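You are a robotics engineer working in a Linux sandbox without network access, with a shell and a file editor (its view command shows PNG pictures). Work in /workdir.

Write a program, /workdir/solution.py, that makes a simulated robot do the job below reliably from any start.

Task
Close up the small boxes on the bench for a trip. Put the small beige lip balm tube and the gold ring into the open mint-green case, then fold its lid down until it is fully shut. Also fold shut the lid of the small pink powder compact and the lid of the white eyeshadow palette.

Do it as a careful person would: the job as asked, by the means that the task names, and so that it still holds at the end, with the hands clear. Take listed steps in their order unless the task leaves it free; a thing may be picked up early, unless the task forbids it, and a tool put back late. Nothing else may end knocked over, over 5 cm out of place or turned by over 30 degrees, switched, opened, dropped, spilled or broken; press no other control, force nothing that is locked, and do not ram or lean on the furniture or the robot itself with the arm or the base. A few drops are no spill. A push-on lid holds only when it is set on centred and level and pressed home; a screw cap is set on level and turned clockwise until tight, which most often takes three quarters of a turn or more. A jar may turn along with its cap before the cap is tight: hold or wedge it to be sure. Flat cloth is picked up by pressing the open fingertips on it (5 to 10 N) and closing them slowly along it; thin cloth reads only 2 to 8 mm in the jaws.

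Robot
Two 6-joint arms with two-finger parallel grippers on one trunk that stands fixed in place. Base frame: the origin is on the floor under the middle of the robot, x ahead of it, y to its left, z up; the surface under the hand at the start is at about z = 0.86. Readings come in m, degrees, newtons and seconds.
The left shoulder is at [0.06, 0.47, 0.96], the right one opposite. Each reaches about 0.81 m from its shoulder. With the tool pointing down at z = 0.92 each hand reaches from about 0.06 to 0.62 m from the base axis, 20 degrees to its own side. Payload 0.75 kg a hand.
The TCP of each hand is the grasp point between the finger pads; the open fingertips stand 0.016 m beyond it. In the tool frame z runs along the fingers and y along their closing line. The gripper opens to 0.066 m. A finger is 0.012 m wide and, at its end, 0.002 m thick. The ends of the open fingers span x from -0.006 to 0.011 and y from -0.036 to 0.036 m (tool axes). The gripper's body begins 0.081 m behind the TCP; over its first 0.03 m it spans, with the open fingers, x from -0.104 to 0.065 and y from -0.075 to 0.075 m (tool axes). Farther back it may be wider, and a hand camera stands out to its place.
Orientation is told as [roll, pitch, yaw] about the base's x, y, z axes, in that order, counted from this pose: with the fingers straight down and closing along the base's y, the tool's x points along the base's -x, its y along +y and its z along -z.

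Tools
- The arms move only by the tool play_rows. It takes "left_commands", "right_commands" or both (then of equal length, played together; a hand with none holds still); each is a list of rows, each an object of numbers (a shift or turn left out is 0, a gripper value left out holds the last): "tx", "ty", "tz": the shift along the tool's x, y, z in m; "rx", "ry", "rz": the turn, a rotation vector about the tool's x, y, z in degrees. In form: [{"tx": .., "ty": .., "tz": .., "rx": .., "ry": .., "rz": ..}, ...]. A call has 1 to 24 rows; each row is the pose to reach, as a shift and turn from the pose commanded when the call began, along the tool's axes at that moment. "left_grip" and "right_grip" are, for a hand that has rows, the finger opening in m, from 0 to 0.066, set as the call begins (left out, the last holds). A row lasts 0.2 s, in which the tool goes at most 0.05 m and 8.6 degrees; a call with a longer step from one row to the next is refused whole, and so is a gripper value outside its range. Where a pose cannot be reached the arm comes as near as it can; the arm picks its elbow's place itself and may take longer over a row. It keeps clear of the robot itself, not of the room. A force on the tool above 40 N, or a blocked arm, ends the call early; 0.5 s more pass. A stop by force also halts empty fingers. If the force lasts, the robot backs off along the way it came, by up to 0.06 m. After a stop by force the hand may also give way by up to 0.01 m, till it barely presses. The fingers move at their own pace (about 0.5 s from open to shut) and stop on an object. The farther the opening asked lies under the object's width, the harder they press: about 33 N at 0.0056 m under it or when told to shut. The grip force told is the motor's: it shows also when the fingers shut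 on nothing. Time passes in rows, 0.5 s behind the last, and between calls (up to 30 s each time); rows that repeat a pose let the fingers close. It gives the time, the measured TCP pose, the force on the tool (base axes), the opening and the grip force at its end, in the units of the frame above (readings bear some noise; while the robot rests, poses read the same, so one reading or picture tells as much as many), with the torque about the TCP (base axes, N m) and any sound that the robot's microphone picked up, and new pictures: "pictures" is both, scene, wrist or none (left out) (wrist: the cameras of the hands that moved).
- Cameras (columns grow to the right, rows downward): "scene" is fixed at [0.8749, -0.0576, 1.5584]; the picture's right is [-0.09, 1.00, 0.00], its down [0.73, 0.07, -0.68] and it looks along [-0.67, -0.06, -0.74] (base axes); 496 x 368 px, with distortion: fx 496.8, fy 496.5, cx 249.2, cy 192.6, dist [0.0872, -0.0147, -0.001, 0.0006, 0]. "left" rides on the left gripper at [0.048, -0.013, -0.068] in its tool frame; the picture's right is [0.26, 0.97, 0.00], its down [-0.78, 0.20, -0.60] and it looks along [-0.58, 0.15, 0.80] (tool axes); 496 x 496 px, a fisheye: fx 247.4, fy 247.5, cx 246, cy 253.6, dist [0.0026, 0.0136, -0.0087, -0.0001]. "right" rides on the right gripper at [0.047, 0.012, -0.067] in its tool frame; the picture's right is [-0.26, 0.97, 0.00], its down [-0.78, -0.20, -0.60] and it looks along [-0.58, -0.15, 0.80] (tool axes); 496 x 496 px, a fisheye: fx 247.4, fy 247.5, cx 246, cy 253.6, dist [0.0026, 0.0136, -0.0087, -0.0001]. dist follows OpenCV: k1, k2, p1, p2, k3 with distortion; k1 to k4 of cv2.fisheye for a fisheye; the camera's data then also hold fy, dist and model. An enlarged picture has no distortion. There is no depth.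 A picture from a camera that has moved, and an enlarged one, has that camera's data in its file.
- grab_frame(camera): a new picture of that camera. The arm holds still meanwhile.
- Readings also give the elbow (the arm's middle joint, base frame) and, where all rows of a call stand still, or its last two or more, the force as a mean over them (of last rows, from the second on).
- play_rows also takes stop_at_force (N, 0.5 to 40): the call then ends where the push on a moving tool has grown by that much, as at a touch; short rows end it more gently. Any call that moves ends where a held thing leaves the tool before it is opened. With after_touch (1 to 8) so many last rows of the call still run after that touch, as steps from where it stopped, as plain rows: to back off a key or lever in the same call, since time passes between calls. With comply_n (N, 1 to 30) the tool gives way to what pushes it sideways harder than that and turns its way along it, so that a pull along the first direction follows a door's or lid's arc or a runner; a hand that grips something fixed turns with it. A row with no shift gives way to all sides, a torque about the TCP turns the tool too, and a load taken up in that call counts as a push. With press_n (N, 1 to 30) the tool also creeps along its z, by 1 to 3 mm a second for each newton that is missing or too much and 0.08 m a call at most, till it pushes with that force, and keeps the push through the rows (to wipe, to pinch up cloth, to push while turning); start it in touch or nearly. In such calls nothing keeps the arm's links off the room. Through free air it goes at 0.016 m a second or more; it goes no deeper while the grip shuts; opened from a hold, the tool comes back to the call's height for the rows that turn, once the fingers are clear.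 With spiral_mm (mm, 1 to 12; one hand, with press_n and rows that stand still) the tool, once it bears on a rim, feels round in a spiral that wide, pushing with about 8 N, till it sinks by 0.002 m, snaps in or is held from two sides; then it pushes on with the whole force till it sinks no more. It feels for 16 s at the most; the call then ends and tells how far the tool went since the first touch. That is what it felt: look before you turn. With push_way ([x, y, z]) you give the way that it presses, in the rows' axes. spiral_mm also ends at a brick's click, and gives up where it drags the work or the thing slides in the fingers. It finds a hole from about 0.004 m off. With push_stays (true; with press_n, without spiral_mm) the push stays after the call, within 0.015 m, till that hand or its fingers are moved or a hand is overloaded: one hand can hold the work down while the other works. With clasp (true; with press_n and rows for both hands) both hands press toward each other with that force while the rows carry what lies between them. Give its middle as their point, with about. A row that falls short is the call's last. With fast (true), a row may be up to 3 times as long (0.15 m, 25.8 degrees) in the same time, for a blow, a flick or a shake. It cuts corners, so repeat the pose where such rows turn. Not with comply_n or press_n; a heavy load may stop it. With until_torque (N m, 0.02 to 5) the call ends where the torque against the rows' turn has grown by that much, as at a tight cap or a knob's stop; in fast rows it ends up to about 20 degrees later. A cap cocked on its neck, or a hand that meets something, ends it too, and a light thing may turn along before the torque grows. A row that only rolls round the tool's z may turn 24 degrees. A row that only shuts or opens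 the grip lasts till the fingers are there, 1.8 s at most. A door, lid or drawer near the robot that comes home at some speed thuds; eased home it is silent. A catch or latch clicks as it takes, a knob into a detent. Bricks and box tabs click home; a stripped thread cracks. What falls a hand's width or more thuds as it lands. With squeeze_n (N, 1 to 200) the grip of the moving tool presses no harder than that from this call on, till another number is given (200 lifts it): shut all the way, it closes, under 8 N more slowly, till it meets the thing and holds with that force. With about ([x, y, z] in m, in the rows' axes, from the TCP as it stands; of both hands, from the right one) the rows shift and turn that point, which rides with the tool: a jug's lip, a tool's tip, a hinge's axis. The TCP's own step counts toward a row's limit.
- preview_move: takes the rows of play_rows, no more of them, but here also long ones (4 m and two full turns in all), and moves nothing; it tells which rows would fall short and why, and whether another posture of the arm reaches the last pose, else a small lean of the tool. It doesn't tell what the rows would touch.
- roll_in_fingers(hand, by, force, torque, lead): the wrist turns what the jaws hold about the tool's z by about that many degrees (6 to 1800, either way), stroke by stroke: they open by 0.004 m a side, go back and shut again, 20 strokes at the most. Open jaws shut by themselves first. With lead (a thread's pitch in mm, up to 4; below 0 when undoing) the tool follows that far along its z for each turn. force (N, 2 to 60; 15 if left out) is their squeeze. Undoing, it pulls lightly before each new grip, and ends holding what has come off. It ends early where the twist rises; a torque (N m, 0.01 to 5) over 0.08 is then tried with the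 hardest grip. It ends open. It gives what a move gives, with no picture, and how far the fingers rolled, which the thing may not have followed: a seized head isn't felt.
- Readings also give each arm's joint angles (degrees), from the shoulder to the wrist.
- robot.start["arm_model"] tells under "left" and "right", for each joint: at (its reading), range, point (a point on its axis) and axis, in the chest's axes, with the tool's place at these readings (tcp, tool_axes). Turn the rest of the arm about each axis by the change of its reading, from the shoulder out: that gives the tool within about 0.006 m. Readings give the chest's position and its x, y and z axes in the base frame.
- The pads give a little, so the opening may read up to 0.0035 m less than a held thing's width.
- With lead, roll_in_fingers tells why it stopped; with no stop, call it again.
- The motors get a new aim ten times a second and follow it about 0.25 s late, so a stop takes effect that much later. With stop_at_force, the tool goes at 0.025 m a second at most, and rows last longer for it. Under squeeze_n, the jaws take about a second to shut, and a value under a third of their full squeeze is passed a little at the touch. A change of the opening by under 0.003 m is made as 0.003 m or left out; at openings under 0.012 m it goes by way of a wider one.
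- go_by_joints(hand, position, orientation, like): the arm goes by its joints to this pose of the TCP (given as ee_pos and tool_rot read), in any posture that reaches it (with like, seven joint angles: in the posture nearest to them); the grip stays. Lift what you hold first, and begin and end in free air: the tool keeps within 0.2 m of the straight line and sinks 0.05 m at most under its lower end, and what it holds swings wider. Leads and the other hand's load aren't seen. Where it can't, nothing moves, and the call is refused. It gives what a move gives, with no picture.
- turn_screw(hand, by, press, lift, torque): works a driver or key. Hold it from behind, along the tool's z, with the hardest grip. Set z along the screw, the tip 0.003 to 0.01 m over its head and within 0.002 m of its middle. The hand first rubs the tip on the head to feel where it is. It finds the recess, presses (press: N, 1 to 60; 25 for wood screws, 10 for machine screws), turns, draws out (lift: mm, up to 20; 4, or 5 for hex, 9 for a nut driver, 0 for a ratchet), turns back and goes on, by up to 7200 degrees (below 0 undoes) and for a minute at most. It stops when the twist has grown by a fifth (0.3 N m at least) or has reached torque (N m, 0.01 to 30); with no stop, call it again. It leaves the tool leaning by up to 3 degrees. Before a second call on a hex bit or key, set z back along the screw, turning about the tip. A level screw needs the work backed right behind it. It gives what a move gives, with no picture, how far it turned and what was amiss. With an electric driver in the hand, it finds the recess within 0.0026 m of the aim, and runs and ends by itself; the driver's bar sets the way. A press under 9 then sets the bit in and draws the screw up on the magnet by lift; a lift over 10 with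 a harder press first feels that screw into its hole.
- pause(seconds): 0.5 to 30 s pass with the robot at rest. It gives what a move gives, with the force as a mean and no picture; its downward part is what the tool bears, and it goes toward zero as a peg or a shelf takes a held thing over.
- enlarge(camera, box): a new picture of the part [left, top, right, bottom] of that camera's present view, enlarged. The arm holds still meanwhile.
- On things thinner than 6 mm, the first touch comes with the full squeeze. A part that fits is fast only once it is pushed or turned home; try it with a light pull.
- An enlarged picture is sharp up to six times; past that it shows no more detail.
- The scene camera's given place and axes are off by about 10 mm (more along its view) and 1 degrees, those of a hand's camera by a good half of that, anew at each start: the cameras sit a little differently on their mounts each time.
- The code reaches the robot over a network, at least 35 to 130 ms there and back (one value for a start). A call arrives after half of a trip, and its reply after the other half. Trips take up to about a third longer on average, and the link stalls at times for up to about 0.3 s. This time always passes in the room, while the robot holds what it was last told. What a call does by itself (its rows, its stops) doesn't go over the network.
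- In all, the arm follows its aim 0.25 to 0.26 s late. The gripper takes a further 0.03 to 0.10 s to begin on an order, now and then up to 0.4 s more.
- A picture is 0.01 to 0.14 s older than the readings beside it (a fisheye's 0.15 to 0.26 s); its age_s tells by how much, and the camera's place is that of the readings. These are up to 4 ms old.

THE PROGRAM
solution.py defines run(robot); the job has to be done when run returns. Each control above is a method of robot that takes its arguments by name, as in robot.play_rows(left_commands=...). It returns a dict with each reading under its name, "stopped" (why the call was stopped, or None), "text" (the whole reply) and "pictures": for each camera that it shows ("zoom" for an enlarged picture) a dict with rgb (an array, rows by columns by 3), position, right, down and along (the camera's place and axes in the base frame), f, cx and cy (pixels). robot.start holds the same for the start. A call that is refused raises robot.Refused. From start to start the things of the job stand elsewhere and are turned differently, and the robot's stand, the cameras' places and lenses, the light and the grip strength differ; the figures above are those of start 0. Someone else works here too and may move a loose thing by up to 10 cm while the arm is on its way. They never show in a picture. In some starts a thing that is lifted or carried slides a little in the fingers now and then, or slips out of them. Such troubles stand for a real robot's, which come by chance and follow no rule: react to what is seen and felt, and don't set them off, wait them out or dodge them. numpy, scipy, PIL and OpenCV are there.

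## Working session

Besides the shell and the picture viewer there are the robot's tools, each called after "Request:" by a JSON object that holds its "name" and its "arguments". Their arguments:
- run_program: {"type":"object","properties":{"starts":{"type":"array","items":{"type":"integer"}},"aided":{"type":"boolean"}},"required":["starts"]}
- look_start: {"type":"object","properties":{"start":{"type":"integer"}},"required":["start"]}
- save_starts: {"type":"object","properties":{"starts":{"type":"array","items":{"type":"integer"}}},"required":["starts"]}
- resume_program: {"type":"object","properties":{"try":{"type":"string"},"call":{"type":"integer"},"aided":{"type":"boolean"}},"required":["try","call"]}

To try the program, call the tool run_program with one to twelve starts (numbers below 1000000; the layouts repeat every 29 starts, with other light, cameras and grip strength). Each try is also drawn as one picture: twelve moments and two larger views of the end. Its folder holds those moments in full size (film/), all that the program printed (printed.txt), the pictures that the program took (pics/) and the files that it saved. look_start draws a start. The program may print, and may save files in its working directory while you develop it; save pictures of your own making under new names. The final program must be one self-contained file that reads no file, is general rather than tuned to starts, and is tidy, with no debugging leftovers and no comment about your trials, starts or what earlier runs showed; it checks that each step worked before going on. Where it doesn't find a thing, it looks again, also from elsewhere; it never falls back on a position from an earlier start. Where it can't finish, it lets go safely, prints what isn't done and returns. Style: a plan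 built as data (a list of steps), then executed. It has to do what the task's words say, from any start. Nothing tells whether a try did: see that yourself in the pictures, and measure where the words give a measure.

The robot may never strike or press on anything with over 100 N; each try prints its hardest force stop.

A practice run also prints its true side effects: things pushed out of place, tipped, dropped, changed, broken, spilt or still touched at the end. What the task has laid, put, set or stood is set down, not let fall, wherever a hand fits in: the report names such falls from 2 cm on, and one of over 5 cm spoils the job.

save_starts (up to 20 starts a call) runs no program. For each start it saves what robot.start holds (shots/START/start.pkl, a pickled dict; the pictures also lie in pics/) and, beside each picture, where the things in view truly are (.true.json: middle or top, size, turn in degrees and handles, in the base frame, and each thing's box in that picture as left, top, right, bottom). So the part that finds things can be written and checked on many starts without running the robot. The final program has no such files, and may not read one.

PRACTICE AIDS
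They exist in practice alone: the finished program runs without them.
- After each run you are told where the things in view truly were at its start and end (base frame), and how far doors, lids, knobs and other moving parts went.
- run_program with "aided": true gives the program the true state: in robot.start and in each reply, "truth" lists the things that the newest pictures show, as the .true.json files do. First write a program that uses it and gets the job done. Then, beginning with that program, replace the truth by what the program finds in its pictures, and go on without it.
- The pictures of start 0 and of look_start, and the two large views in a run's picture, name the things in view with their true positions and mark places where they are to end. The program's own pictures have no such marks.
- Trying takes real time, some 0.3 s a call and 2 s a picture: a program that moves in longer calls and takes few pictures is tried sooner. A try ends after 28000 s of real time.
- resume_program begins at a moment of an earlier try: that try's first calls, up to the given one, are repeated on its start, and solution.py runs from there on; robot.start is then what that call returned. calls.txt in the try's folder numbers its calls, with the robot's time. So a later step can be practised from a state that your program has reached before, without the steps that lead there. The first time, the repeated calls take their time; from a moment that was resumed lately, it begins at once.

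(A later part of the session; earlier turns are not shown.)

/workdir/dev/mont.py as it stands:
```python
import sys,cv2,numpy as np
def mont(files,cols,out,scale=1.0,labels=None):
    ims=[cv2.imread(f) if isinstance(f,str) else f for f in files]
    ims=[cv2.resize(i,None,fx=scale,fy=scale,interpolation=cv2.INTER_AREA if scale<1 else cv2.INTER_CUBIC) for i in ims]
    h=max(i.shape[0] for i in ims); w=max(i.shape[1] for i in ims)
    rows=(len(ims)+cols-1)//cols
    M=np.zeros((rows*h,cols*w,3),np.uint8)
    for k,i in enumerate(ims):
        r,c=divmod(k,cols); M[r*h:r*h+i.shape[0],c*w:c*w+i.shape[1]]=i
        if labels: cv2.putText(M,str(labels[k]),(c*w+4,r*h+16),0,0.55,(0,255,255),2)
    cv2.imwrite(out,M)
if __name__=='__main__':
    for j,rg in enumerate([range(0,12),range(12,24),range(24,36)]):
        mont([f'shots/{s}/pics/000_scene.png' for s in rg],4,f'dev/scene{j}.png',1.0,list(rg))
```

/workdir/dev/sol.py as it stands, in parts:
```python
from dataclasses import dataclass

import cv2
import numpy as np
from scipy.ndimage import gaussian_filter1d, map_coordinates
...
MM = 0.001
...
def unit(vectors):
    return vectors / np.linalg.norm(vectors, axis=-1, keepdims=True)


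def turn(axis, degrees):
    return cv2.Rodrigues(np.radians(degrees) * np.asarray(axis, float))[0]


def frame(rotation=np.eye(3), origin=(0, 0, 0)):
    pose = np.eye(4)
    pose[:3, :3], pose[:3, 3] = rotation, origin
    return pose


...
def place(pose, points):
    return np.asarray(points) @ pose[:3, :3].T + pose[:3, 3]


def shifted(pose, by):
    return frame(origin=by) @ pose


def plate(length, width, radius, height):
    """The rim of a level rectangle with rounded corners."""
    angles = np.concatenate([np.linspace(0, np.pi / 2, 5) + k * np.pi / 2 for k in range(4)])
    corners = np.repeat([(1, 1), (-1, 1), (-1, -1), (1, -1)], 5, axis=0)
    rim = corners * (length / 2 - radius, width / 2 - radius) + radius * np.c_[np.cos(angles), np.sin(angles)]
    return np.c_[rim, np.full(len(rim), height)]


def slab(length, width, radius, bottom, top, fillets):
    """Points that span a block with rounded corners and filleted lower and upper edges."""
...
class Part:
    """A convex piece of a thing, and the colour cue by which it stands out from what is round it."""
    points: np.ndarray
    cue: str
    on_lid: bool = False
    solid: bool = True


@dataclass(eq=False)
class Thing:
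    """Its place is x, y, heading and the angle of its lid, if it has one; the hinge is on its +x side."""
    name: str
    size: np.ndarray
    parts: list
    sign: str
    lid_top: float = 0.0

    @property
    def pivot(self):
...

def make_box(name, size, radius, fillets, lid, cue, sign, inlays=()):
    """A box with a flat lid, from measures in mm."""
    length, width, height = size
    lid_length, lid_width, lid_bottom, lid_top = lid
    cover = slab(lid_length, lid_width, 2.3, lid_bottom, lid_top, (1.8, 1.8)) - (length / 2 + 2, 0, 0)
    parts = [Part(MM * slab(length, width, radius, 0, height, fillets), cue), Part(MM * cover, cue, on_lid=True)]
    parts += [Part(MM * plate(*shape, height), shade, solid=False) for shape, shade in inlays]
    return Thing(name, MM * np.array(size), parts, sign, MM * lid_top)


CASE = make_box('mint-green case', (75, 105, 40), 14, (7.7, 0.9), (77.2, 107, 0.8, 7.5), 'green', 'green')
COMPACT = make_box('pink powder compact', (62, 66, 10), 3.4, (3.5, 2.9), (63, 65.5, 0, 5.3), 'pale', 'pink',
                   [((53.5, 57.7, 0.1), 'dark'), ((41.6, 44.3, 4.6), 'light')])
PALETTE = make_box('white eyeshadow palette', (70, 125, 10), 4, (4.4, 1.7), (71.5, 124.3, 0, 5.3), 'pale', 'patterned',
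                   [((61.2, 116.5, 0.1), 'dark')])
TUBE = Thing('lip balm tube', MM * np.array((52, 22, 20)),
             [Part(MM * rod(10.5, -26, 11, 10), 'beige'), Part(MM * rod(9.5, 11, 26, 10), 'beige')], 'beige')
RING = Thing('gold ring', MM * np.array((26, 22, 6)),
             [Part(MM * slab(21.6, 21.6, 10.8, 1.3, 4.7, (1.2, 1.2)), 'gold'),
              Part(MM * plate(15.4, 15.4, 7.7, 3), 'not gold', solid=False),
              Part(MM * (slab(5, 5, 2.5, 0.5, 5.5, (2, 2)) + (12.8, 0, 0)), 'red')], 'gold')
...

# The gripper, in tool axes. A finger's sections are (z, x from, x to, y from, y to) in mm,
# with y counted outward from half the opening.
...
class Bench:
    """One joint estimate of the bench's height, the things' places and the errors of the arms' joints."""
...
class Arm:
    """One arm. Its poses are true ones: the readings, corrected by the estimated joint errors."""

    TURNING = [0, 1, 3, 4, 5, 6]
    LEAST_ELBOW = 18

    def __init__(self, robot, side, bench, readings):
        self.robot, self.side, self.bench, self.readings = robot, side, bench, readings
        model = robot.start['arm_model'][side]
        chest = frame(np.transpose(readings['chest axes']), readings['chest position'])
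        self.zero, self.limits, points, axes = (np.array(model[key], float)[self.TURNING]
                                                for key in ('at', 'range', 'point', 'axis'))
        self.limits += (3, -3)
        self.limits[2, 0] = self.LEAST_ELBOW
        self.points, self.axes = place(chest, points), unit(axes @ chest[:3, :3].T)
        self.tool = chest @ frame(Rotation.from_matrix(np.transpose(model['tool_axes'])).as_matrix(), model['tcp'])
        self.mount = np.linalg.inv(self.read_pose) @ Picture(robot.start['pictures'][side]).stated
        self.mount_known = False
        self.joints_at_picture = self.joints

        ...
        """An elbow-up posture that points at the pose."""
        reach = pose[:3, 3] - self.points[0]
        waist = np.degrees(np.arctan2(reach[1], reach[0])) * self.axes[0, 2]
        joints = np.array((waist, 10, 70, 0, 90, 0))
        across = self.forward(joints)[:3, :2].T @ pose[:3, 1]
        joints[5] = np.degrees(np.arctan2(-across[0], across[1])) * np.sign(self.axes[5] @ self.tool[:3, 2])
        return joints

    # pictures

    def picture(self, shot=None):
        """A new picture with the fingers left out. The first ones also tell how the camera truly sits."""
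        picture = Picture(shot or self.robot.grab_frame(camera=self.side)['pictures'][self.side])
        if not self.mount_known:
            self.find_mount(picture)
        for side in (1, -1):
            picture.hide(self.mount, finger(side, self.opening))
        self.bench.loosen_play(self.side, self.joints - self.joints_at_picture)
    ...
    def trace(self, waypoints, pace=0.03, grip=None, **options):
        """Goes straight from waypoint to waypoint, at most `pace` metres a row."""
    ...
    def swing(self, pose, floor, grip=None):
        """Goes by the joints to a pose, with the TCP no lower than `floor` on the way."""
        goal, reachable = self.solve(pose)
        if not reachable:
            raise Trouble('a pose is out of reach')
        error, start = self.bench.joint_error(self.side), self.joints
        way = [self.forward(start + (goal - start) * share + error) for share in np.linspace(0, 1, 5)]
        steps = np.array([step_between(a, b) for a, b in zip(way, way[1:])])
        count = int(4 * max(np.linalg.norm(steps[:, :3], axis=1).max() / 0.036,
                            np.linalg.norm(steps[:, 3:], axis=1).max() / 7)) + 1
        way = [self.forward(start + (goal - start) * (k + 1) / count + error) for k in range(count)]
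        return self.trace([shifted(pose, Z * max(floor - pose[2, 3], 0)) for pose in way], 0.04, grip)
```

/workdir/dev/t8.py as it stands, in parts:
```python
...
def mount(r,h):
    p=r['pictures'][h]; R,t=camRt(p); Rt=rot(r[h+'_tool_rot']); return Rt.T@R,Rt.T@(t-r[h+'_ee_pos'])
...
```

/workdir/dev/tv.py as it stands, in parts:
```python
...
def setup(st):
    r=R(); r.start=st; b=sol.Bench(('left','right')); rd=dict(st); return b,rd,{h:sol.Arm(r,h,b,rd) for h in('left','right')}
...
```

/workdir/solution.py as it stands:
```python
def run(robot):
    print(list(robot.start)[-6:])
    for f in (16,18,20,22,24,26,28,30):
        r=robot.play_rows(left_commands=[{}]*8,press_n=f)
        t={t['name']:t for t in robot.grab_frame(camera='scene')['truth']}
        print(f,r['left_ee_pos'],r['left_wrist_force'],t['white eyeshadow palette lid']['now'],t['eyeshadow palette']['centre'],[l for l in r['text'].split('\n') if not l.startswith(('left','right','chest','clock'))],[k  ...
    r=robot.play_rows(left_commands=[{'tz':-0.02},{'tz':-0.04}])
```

View /workdir/start0/pics/000_scene.png

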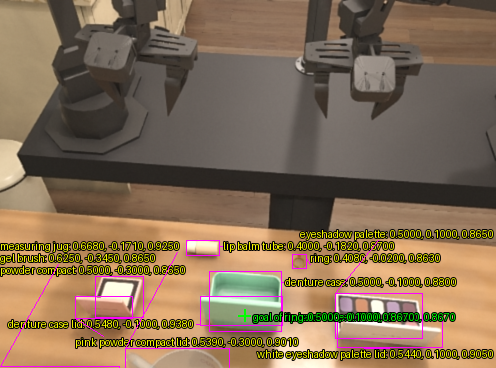

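```bash
cd /workdir && ls runs/ && ls runs/*2 | head -40 && python3 -c "
import json
d=json.load(open('shots/2/pics/000_scene.true.json'))
for t in d['things']: print({k:v for k,v in t.items() if k!='box'})
" && cat runs/*start2/printed.txt | head -80
```

```text
003_start1
004_start1
004_start29
005_start2
006_start2
runs/005_start2:
calls.txt
film
film.png
log.pkl
pics
printed.txt
solution.py

runs/006_start2:
calls.txt
film
film.png
pics
printed.txt
solution.py
{'name': 'lip balm tube', 'centre': [0.25, -0.082, 0.87], 'size': [0.052, 0.023, 0.02], 'yaw': -90.0, 'tilt': 0, 'foot_top_z': [0.86, 0.88]}
{'name': 'denture case', 'centre': [0.35, 0.0, 0.88], 'size': [0.105, 0.075, 0.04], 'yaw': -90.0, 'tilt': 0, 'foot_top_z': [0.86, 0.9]}
{'name': 'ring', 'centre': [0.258, 0.08, 0.863], 'size': [0.023, 0.026, 0.006], 'yaw': -90.0, 'tilt': 0, 'foot_top_z': [0.86, 0.866]}
{'name': 'denture case lid', 'centre': [0.398, 0.0, 0.938], 'handles': [[0.405, 0.0, 0.976]], 'moves': 'turns', 'axis': [0.0, 1.0, 0.0], 'pivot': [0.388, 0.0, 0.9], 'now': 100.0, 'shut_open': [0.0, 105.0]}
{'name': 'pink powder compact lid', 'centre': [0.389, -0.2, 0.901], 'handles': [[0.395, -0.2, 0.932]], 'moves': 'turns', 'axis': [0.0, 1.0, 0.0], 'pivot': [0.381, -0.2, 0.87], 'now': 100.0, 'shut_open': [0.0, 115.0]}
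{'name': 'white eyeshadow palette lid', 'centre': [0.394, 0.2, 0.905], 'handles': [[0.4, 0.2, 0.94]], 'moves': 'turns', 'axis': [0.0, 1.0, 0.0], 'pivot': [0.385, 0.2, 0.87], 'now': 100.0, 'shut_open': [0.0, 115.0]}
{'name': 'eyeshadow palette', 'centre': [0.35, 0.2, 0.865], 'size': [0.125, 0.07, 0.01], 'yaw': -90.0, 'tilt': 0, 'foot_top_z': [0.86, 0.87]}
{'name': 'powder compact', 'centre': [0.35, -0.2, 0.865], 'size': [0.066, 0.062, 0.01], 'yaw': -90.0, 'tilt': 0, 'foot_top_z': [0.86, 0.87]}
{'name': 'straightening brush switch', 'centre': [0.494, 0.23, 0.89], 'handles': [[0.494, 0.23, 0.891]], 'moves': 'slides', 'axis': [0.1, -0.99, 0.0], 'now': 0.0, 'shut_open': [0.0, 0.012]}
{'name': 'straightening brush', 'centre': [0.499, 0.175, 0.877], 'size': [0.24, 0.052, 0.035], 'yaw': -84.0, 'tilt': 0, 'foot_top_z': [0.86, 0.895], 'handles': [[0.492, 0.245, 0.873]]}
{'name': 'gel brush', 'centre': [0.475, -0.245, 0.865], 'size': [0.16, 0.011, 0.015], 'yaw': -86.0, 'tilt': 1, 'foot_top_z': [0.856, 0.875]}
{'name': 'measuring jug', 'centre': [0.518, -0.07, 0.925], 'size': [0.147, 0.1, 0.13], 'yaw': -120.0, 'tilt': 0, 'foot_top_z': [0.86, 0.99], 'handles': [[0.486, -0.126, 0.935]]}
{'name': 'honey wax tin', 'centre': [0.571, -0.244, 0.89], 'size': [0.139, 0.088, 0.061], 'yaw': -110.0, 'tilt': 0, 'foot_top_z': [0.86, 0.921], 'handles': [[0.554, -0.29, 0.918]]}
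{'name': 'heated roller', 'centre': [0.6, 0.27, 0.891], 'size': [0.034, 0.034, 0.062], 'yaw': -90.0, 'tilt': 0, 'foot_top_z': [0.86, 0.922]}
{'name': 'heated roller', 'centre': [0.62, 0.22, 0.891], 'size': [0.034, 0.034, 0.062], 'yaw': -90.0, 'tilt': 0, 'foot_top_z': [0.86, 0.922]}
{'name': 'pendant', 'centre': [0.605, 0.11, 0.864], 'size': [0.026, 0.026, 0.008], 'yaw': 82.0, 'tilt': 0, 'foot_top_z': [0.86, 0.868]}
SSSS- [ 0.3592  0.0037  2.0287 99.4491] 0.8603496660798291
f---- [ 0.3566 -0.     -0.5288 99.7203] 0.8618703606559401
   * 6 ['right hand out of reach, approached as far as the arm can: row 5 (row 5: the arm is stretched; short by 0.019 m and 0.0 degrees)']
   * 7 ['right hand out of reach, approached as far as the arm can: row 3 (row 3: the arm is stretched; short by 0.009 m and 0.0 degrees)']
   * 8 ['right hand out of reach, approached as far as the arm can: row 1 (row 1: the arm is stretched; short by 0.008 m and 0.0 degrees)']
   * 9 ['right hand out of reach, approached as far as the arm can: row 1 (row 1: the arm is stretched; short by 0.007 m and 0.0 degrees)']
   * 10 ['right hand out of reach, approached as far as the arm can: row 2 (row 2: the arm is stretched; short by 0.017 m and 0.0 degrees)']
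behind tip [ 57.2  -5.3 119.3] F [0.0, -0.1, 5.6] lid 102.8 [0.35, 0.0, 0.88] -90.0 0
   * 12 ['right hand out of reach, approached as far as the arm can: row 2 (row 2: the arm is stretched; short by 0.007 m and 0.0 degrees)']
85 tip [ 59.6  -8.1 102.1] F [7.8, 10.1, 6.2] lid 105.0 [0.35, 0.0, 0.88] -90.0 1
65 tip [19.8 -0.5 97.7] F [0.7, 0.6, 0.1] lid 2.8 [0.385, 0.001, 0.88] -87.0 0
40 tip [-0.5  2.4 77.7] F [15.6, 28.3, 4.1] lid 2.8 [0.385, 0.001, 0.88] -87.0 0
15 tip [-16.3  -0.4  64.1] F [14.2, 25.0, 2.3] lid 2.8 [0.385, 0.001, 0.88] -87.0 0
5 tip [-19.8  -1.6  53.9] F [13.0, 24.7, 1.4] lid 2.8 [0.385, 0.001, 0.88] -87.0 0
press3 tip [-17.8   0.5  45. ] F [6.7, 15.0, 3.8] lid 2.8 [0.385, 0.001, 0.88] -87.0 0
press8 tip [-12.7   1.5  30.5] F [1.1, 5.6, 5.3] lid 2.8 [0.385, 0.001, 0.88] -87.0 0
press16 tip [-6.7  2.3  6.3] F [-1.1, 5.1, 23.8] lid 2.8 [0.392, 0.0, 0.88] -89.0 0
up tip [-4.9 -0.6 20.5] F [-7.0, -14.0, -4.8] lid 2.9 [0.394, 0.0, 0.88] -90.0 0
f---S [0.3983 0.0012 0.3307 3.8359]
f---- [  0.3576  -0.2015  90.9223 101.0419] 0.8618331706262289
----- [  0.3576  -0.2015  90.9223 101.0419] 0.8618331706262289
behind tip [69.5 -1.2 55.2] F [3.5, 2.1, 6.4] lid 100.0 [0.35, -0.2, 0.865] -90.0 0
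85 tip [41.9  2.9 47.9] F [12.6, 12.7, -1.0] lid 100.0 [0.35, -0.2, 0.865] -90.0 0
65 tip [19.  -1.1 58.7] F [12.5, 12.3, -0.5] lid 100.0 [0.35, -0.2, 0.865] -90.0 0
40 tip [ 0.2  0.4 47.7] F [12.8, 10.8, -0.7] lid 100.0 [0.35, -0.2, 0.865] -90.0 0
15 tip [-9.1  0.8 33. ] F [9.7, 9.0, 1.4] lid 100.0 [0.35, -0.2, 0.865] -90.0 0
5 tip [-13.5  -2.4  29.6] F [2.4, 2.6, 6.9] lid 100.0 [0.35, -0.2, 0.865] -90.0 0
press3 tip [-13.4  -3.1  21.5] F [1.9, 1.4, 6.2] lid 100.0 [0.35, -0.2, 0.865] -90.0 0
press8 tip [-10.8  -5.   13.2] F [0.9, -0.5, 12.0] lid 100.0 [0.351, -0.198, 0.865] -90.0 0
press16 tip [-9.  -6.7 13.3] F [-0.7, -3.4, 18.4] lid 100.0 [0.353, -0.196, 0.865] -90.0 0
up tip [-13.3   0.7  26. ] F [-0.5, -1.6, -8.8] lid 100.0 [0.348, -0.2, 0.865] -90.0 0
----- [  0.3576  -0.2015  90.9223 101.0419]
f-f-f [  0.3528   0.2018   0.4866 100.1261] 0.8617536212390889
f-f-f [  0.3523   0.2019   0.4914 100.0057] 0.8623251799382611
behind tip [74.3  0.3 60.5] F [-6.6, 5.7, -2.4] lid 100.0 [0.35, 0.2, 0.865] -90.0 0
85 tip [45.1  0.8 61.9] F [13.8, -11.0, 0.6] lid 82.7 [0.35, 0.2, 0.865] -90.0 0
65 tip [19.  -1.2 65.9] F [13.0, -10.1, 1.5] lid 61.8 [0.349, 0.2, 0.865] -90.0 0
40 tip [-0.1  0.3 53. ] F [12.6, -11.0, 1.0] lid 38.2 [0.349, 0.2, 0.865] -90.0 0
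15 tip [-14.6  -0.4  34.3] F [9.1, -7.6, 1.1] lid 15.1 [0.349, 0.2, 0.865] -90.0 0
5 tip [-16.7  -1.4  29.3] F [2.0, -1.6, 6.9] lid 9.4 [0.349, 0.2, 0.865] -90.0 0
press3 tip [-16.5  -2.3  22.2] F [1.9, -1.6, 6.7] lid 3.1 [0.349, 0.2, 0.865] -90.0 0
press8 tip [-15.   -3.7  21.2] F [1.5, 0.1, 11.8] lid 2.5 [0.351, 0.199, 0.865] -90.0 0
press16 tip [-13.3  -5.7  20.8] F [-1.6, 0.9, 20.0] lid 2.0 [0.353, 0.197, 0.865] -90.0 0
up tip [-19.5   0.8  33.4] F [0.2, -0.4, -9.0] lid 3.2 [0.349, 0.2, 0.865] -90.0 0
--f-- [ 0.3451  0.2077 -0.5189  2.0612]
["left joints allow a turn about the tool's z of", 'chest position', 'chest axes', 'truth', 'pictures', 'arm_model']
16 [0.3353, 0.1975, 0.8964] [-2.0, 0.9, 20.2] -0.0 [0.353, 0.197, 0.865] [] ['chest position', 'chest axes', 'truth', 'pictures']
18 [0.3354, 0.1975, 0.8945] [-2.4, 0.7, 21.4] -0.0 [0.353, 0.196, 0.865] [] ['chest position', 'chest axes', 'truth', 'pictures']
20 [0.3355, 0.1973, 0.8945] [-3.1, 0.1, 24.7] -0.0 [0.353, 0.196, 0.865] [] ['chest position', 'chest axes', 'truth', 'pictures']
22 [0.3358, 0.1971, 0.8945] [-4.7, 2.4, 28.4] -0.0 [0.354, 0.196, 0.865] [] ['chest position', 'chest axes', 'truth', 'pictures']
24 [0.3376, 0.1957, 0.8944] [-5.4, 3.5, 31.5] -0.0 [0.356, 0.194, 0.865] [] ['chest position', 'chest axes', 'truth', 'pictures']
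26 [0.3384, 0.1951, 0.8944] [-5.8, 4.9, 31.8] -0.0 [0.356, 0.194, 0.865] [] ['chest position', 'chest axes', 'truth', 'pictures']
28 [0.3394, 0.1942, 0.8944] [-5.1, 3.2, 35.9] -0.0 [0.357, 0.193, 0.865] [] ['chest position', 'chest axes', 'truth', 'pictures']
30 [0.3403, 0.1938, 0.8951] [-2.5, 3.5, 1.2] -0.0 [0.359, 0.192, 0.865] ['stops so far: 1, the hardest at 40 N', 'stopped in row 6 (left hand): the force on the tool passed its limit at 40 N (the readings are from after the stop); the commanded pose is now the measured one'] ['chest position', 'chest axes', 'stops so far', 'stopped in row 6 (left hand)', 'truth', 'pictures']
```

```bash
cd /workdir && ls runs/005_start2/pics | grep png | tr '\n' ' ' && python3 -c "
import sys,glob; sys.path.insert(0,'dev')
from mont import mont
f=[x for x in sorted(glob.glob('runs/005_start2/pics/*.png')) if 'scene' not in x][2:]
print(f)
mont(f[:9],3,'dev/m.png',0.9)
"
```

```text
000_left.png 000_right.png 000_scene.png 003_right.png 006_right.png 013_scene.png 015_scene.png 017_scene.png 019_scene.png 021_scene.png 023_scene.png 025_scene.png 027_scene.png 029_scene.png 031_scene.png 033_right.png 037_right.png 039_right.png 044_scene.png 046_scene.png 048_scene.png 050_scene.png 052_scene.png 054_scene.png 056_scene.png 058_scene.png 060_scene.png 062_scene.png 064_right.png 069_left.png 072_left.png 079_scene.png 081_scene.png 083_scene.png 085_scene.png 087_scene.png 089_scene.png 091_scene.png 093_scene.png 095_scene.png 097_scene.png 099_left.png ['runs/005_start2/pics/003_right.png', 'runs/005_start2/pics/006_right.png', 'runs/005_start2/pics/033_right.png', 'runs/005_start2/pics/037_right.png', 'runs/005_start2/pics/039_right.png', 'runs/005_start2/pics/064_right.png', 'runs/005_start2/pics/069_left.png', 'runs/005_start2/pics/072_left.png',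 'runs/005_start2/pics/099_left.png']
```

View /workdir/dev/m.png

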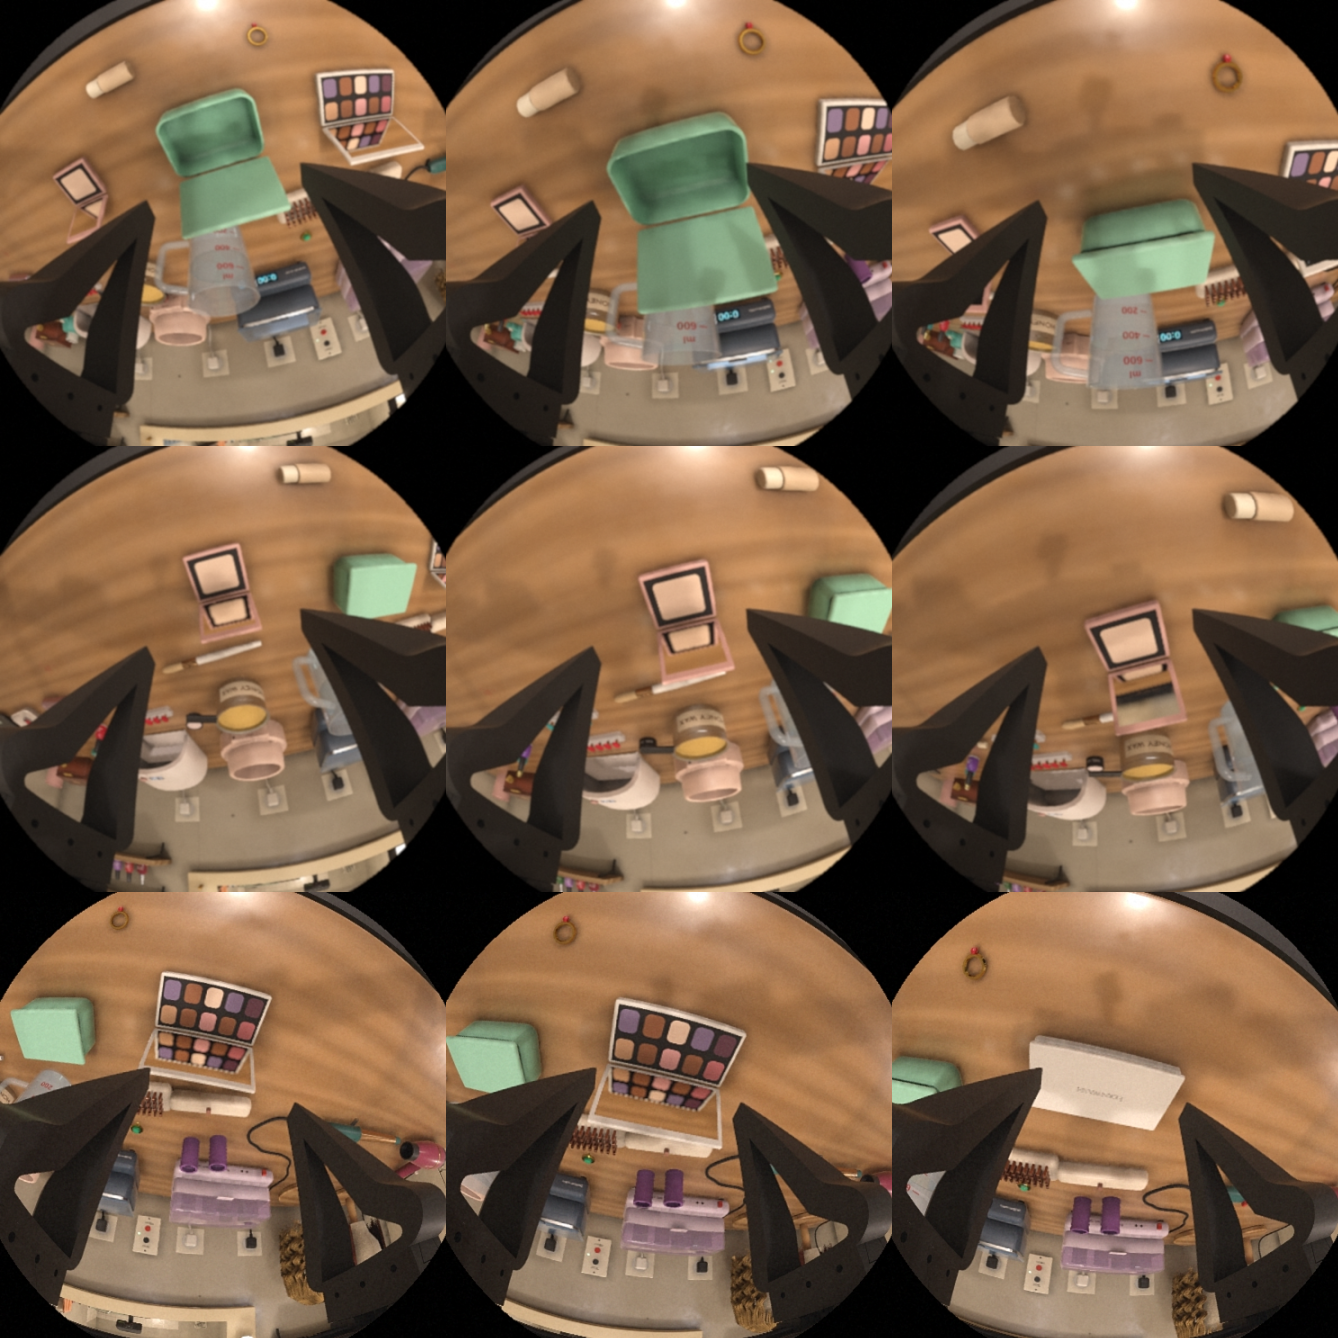

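```bash
cd /workdir && python3 -c "
import sys,pickle; sys.path.insert(0,'dev')
import numpy as np, sol, tv
st=pickle.load(open('shots/0/start.pkl','rb'))
b,rd,arms=tv.setup(st)
for a in arms.values():
    print(a.points.round(4)); print(a.limits.T); print(sol.place(np.linalg.inv(a.tool),a.points).round(4)[3:], np.linalg.norm(np.diff(a.points,axis=0),axis=1), np.linalg.norm(a.points[4]-a.points[2]))
import glob
P=np.array([[*pickle.load(open(f,'rb'))[k+'_ee_pos']] for f in glob.glob('shots/*/start.pkl') for k in ('left','right')]).reshape(-1,2,3)
print(P.min(0),P.max(0))
print(st.keys())
print(st['text'][:1500])
"
```

```text
[[0.06   0.4698 0.912 ]
 [0.06   0.4698 0.9601]
 [0.1581 0.2836 1.182 ]
 [0.2457 0.1173 1.2504]
 [0.2895 0.0341 1.2847]
 [0.2889 0.0354 1.1799]]
[[-172. -101.   18. -172. -102. -172.]
 [ 172.   67.  175.  172.  123.  172.]]
[[ 0.0437  0.0826 -0.1643]
 [-0.0001  0.     -0.1998]
 [-0.      0.0001 -0.095 ]] [0.0481     0.30583273 0.20006384 0.1000027  0.10480978] 0.30006649792954965
[[ 0.0598 -0.4702  0.9121]
 [ 0.0598 -0.4702  0.9601]
 [ 0.0892 -0.4474  1.2637]
 [ 0.2455 -0.3262  1.2933]
 [ 0.3237 -0.2657  1.3081]
 [ 0.3229 -0.2661  1.2034]]
[[-172. -101.   18. -172. -102. -172.]
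 [ 172.   67.  175.  172.  123.  172.]]
[[ 0.078  -0.0604 -0.1842]
 [-0.0001  0.     -0.1997]
 [-0.     -0.     -0.095 ]] [0.048      0.30587115 0.19998823 0.1000332  0.10470382] 0.30002142177127894
[[ 0.2641  0.0367  1.0846]
 [ 0.2571 -0.3198  1.0843]] [[ 0.3499  0.3123  1.1318]
 [ 0.3797 -0.0244  1.1456]]
dict_keys(['stopped', 'text', 'clock', 'left_ee_pos', 'left_tool_rot', 'left_wrist_force', 'left_wrist_torque', 'left_opening', 'left_finger_force', 'left_joint angles', 'left_elbow', 'right_ee_pos', 'right_tool_rot', 'right_wrist_force', 'right_wrist_torque', 'right_opening', 'right_finger_force', 'right_joint angles', 'right_elbow', 'chest position', 'chest axes', 'pictures', 'arm_model'])
clock: 0.0
left_ee_pos: [0.2885, 0.0367, 1.0846]
left_tool_rot: [0.7, 0.3, -0.1]
left_wrist_force: [0.3, 1.0, -0.6]
left_wrist_torque: [-0.04, 0.01, -0.02]
left_opening: 0.0659
left_finger_force: 0.1
left_joint angles: [62.2, 32.3, 0.0, 37.7, 0.0, 110.8, 62.0]
left_elbow: [0.158, 0.284, 1.1821]
right_ee_pos: [0.3224, -0.266, 1.1083]
right_tool_rot: [-0.2, 0.4, 0.0]
right_wrist_force: [-1.0, -0.5, 1.0]
right_wrist_torque: [0.04, 0.0, 0.0]
right_opening: 0.0659
right_finger_force: 0.1
right_joint angles: [37.8, -4.2, 0.0, 85.7, 0.1, 99.0, 37.7]
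right_elbow: [0.089, -0.4469, 1.2639]
chest position: [-0.0001, -0.0002, 0.9601]
chest axes: [[1.0, -0.0002, 0.0], [0.0002, 1.0, 0.0], [0.0, 0.0, 1.0]]
```

```bash
cd /workdir && python3 - <<'EOF'
import re
p='src/10_geometry.py'; s=open(p).read()
s=s.replace('''def plate(length''','''def attitude(heading, lean=0, side=0):
    """The tool's axes when it faces a heading and its fingers lean forward and to the left."""
    return turn(Z, heading) @ turn(X, side) @ turn(Y, -lean) * (-1, 1, -1)


def posed(rotation, point, at):
    """The pose, turned so, that puts one of its own points at a place."""
    return frame(rotation, at - rotation @ point)


def plate(length''')
open(p,'w').write(s)

p='src/20_things.py'; s=open(p).read()
s=s.replace('''    on_lid: bool = False
    solid: bool = True

''','''    on_lid: bool = False
    solid: bool = True
    radius: float = 0.0
    wall: float = np.inf

    def distance(self, points):
        """How far points are from it, taken as a block with rounded corners, or as that block's wall."""
        low, high = self.points.min(axis=0), self.points.max(axis=0)
        beyond = np.abs(points - (low + high) / 2) - (high - low) / 2
        corner = beyond[:, :2] + self.radius
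        level = np.linalg.norm(np.maximum(corner, 0), axis=1) + np.minimum(corner.max(axis=1), 0) - self.radius
        return np.max([level, -level - self.wall, beyond[:, 2]], axis=0)

''')
s=s.replace("def make_box(name, size, radius, fillets, lid, cue, sign, inlays=()):","def make_box(name, size, radius, fillets, lid, cue, sign, inlays=(), wall=np.inf):")
s=s.replace('''    parts = [Part(MM * slab(length, width, radius, 0, height, fillets), cue), Part(MM * cover, cue, on_lid=True)]
''','''    parts = [Part(MM * slab(length, width, radius, 0, height, fillets), cue, radius=MM * radius, wall=MM * wall),
             Part(MM * cover, cue, on_lid=True)]
''')
s=s.replace("(77.2, 107, 0.8, 7.5), 'green', 'green')","(77.2, 107, 0.8, 7.5), 'green', 'green', wall=3)")
s=s[:s.index('# The gripper, in tool axes.')]+'''# The gripper, in tool axes and mm. A finger's sections are (z, x from, x to, y from, y to), with y counted
# outward from half the opening; the undersides of the body and the cameras are (z, x from, x to, half width).
FINGER_SECTIONS = ((16, -1.25, 8.1, 0, 2.1), (-29, -16.8, 17.8, 4.1, 19.9), (-52, -29, 30, 6, 27),
                   (-74, -29, 30, 6, 27))
UNDERSIDES = ((-69, 38, 65, 30), (-74, -20, 20, 76), (-88, -40, 65, 25), (-97, -107, 65, 25))
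TIP = MM * np.array((3.4, 0, 16))
WIDE_OPEN = 0.066


def finger(side, opening, sections=FINGER_SECTIONS[:3]):
    return np.array([(MM * x, side * (MM * y + opening / 2), MM * z)
                     for z, *spans in sections for x in spans[:2] for y in spans[2:]])


@lru_cache
def gripper(opening):
    """Points all over the gripper."""
    sections = [section for pair in zip(FINGER_SECTIONS, FINGER_SECTIONS[1:]) for section in np.linspace(*pair, 12)]
    body = [(x, y, z) for z, back, front, half in UNDERSIDES
            for x in np.linspace(back, front, (front - back) // 6) for y in np.linspace(-half, half, 7)]
    return np.vstack([finger(1, opening, sections), finger(-1, opening, sections), MM * np.array(body)])
'''
open(p,'w').write(s)
p='src/10_geometry.py'; s=open(p).read()
s=s.replace("from dataclasses import dataclass\n","from dataclasses import dataclass\nfrom functools import lru_cache\nfrom itertools import product\n")
open(p,'w').write(s)

p='src/50_arm.py'; s=open(p).read()
s=s.replace('''    LEAST_ELBOW = 18
''','''    LEAST_ELBOW = 24
    EASY_STRETCH, SAFE_STRETCH = 0.55, 0.585
''')
s=s.replace('''        self.mount = np.linalg.inv(self.read_pose)''','''        self.shoulder, self.wrist = self.points[1], place(np.linalg.inv(self.tool), self.points[4])
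        self.mount = np.linalg.inv(self.read_pose)''')
s=s.replace('''    # pictures
''','''    def strain(self, pose):
        """A cost that grows as a pose takes the arm toward its full stretch."""
        stretch = np.linalg.norm(place(pose, self.wrist) - self.shoulder)
        return (max(stretch - self.EASY_STRETCH, 0) / 0.02) ** 2 + 100 * (stretch > self.SAFE_STRETCH + 0.012)

    def raised(self, pose, height):
        """The pose at this height or higher, drawn in toward the shoulder if it would be out of reach there."""
        if pose[2, 3] >= height:
            return pose
        pose = shifted(pose, Z * (height - pose[2, 3]))
        span = place(pose, self.wrist) - self.shoulder
        excess = np.linalg.norm(span[:2]) - np.sqrt(self.SAFE_STRETCH ** 2 - span[2] ** 2)
        return shifted(pose, -max(excess, 0) * unit(span * (1, 1, 0)))

    # pictures
''')
s=s.replace("return self.trace([shifted(pose, Z * max(floor - pose[2, 3], 0)) for pose in way], 0.04, grip)","return self.trace([self.raised(pose, floor) for pose in way], 0.04, grip)")
open(p,'w').write(s)
EOF
cat > dev/x_common.py <<'EOF'
import pickle
class Tap:
    """logs every call of the robot"""
    def __init__(s,robot): s._r=robot; s.start=robot.start; s.Refused=robot.Refused; s.log=[('start',{},robot.start)]; s.truth={t['name']:t for t in robot.start.get('truth') or []}
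    def __getattr__(s,n):
        def f(**kw):
            r=getattr(s._r,n)(**kw); s.log.append((n,kw,r))
            for t in r.get('truth') or []: s.truth[t['name']]=t
            ex=[l[:150] for l in r['text'].split('\n') if l and not l.startswith(('left_','right_','chest','clock','left joints','right joints'))]
            if n!='grab_frame' and ex: print('   *',len(s.log)-1,ex)
            return r
        return f
    def save(s): pickle.dump(s.log,open('log.pkl','wb'))
np.set_printoptions(suppress=True,linewidth=200)
NAME={CASE:'denture case',COMPACT:'powder compact',PALETTE:'eyeshadow palette',TUBE:'lip balm tube',RING:'ring'}
LID={CASE:'denture case lid',COMPACT:'pink powder compact lid',PALETTE:'white eyeshadow palette lid'}
EOF
cat > dev/x2.py <<'EOF'
def run(robot):
    robot=Tap(robot); rd=dict(robot.start); b=Bench(('left','right')); arms={h:Arm(robot,h,b,rd) for h in('left','right')}
    c=np.array(robot.truth['denture case']['centre']); rng=np.random.default_rng(int(abs(rd['left_ee_pos'][0])*1e4))
    def view(a,pt,d,hd,lean):
        R=attitude(hd,lean); sight=turn(Y,-10)@Z
        p=posed(R,a.mount[:3,3]+d*sight,np.r_[pt,0.87])
        p=a.raised(shifted(p,-Z*1e-4),p[2,3])
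        try:
            a.trace([a.raised(a.pose,1.04)]); a.swing(a.raised(p,1.04),1.04); a.trace([p]); a.picture()
        except Trouble as e: print(e,pt,d,hd,lean)
    try:
        for h,a in arms.items(): a.picture(robot.start['pictures'][h])
        for h,o,s in(('right','left',-1),('left','right',1)):
            a=arms[h]; arms[o].trace([arms[o].raised(arms[o].pose,1.06)]); arms[o].swing(frame(attitude(0),(0.28,-s*0.42,1.1)),1.05)
            view(a,(0.40,s*0.22),0.31,0,15); view(a,(0.38,s*0.03),0.29,-s*15,20)
            view(a,c[:2]+(0,s*0.2),0.2,rng.uniform(-50,50),20)
            view(a,c[:2],0.22,-s*rng.uniform(0,50),25)
            view(a,c[:2]+((-0.1,-0.082) if s<0 else (-0.092,0.08)),0.17,-s*rng.uniform(30,90),15)
        a.trace([a.raised(a.pose,1.06)])
    finally: robot.save()
EOF
cat > dev/build.py <<'EOF'
import glob,sys
src=''.join(open(f).read() for f in sorted(glob.glob('/workdir/src/*.py')))
open('/workdir/dev/sol.py','w').write(src)
if len(sys.argv)>1:
    if sys.argv[1]=='final': open('/workdir/solution.py','w').write(src)
    else: open('/workdir/solution.py','w').write(src+'\n\n'+open('/workdir/dev/x_common.py').read()+'\n'+open(sys.argv[1]).read())
EOF
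python3 dev/build.py dev/x2.py && python3 -c "import solution as s; print(s.gripper(0.03).shape)"
```

```text
(673, 3)
```

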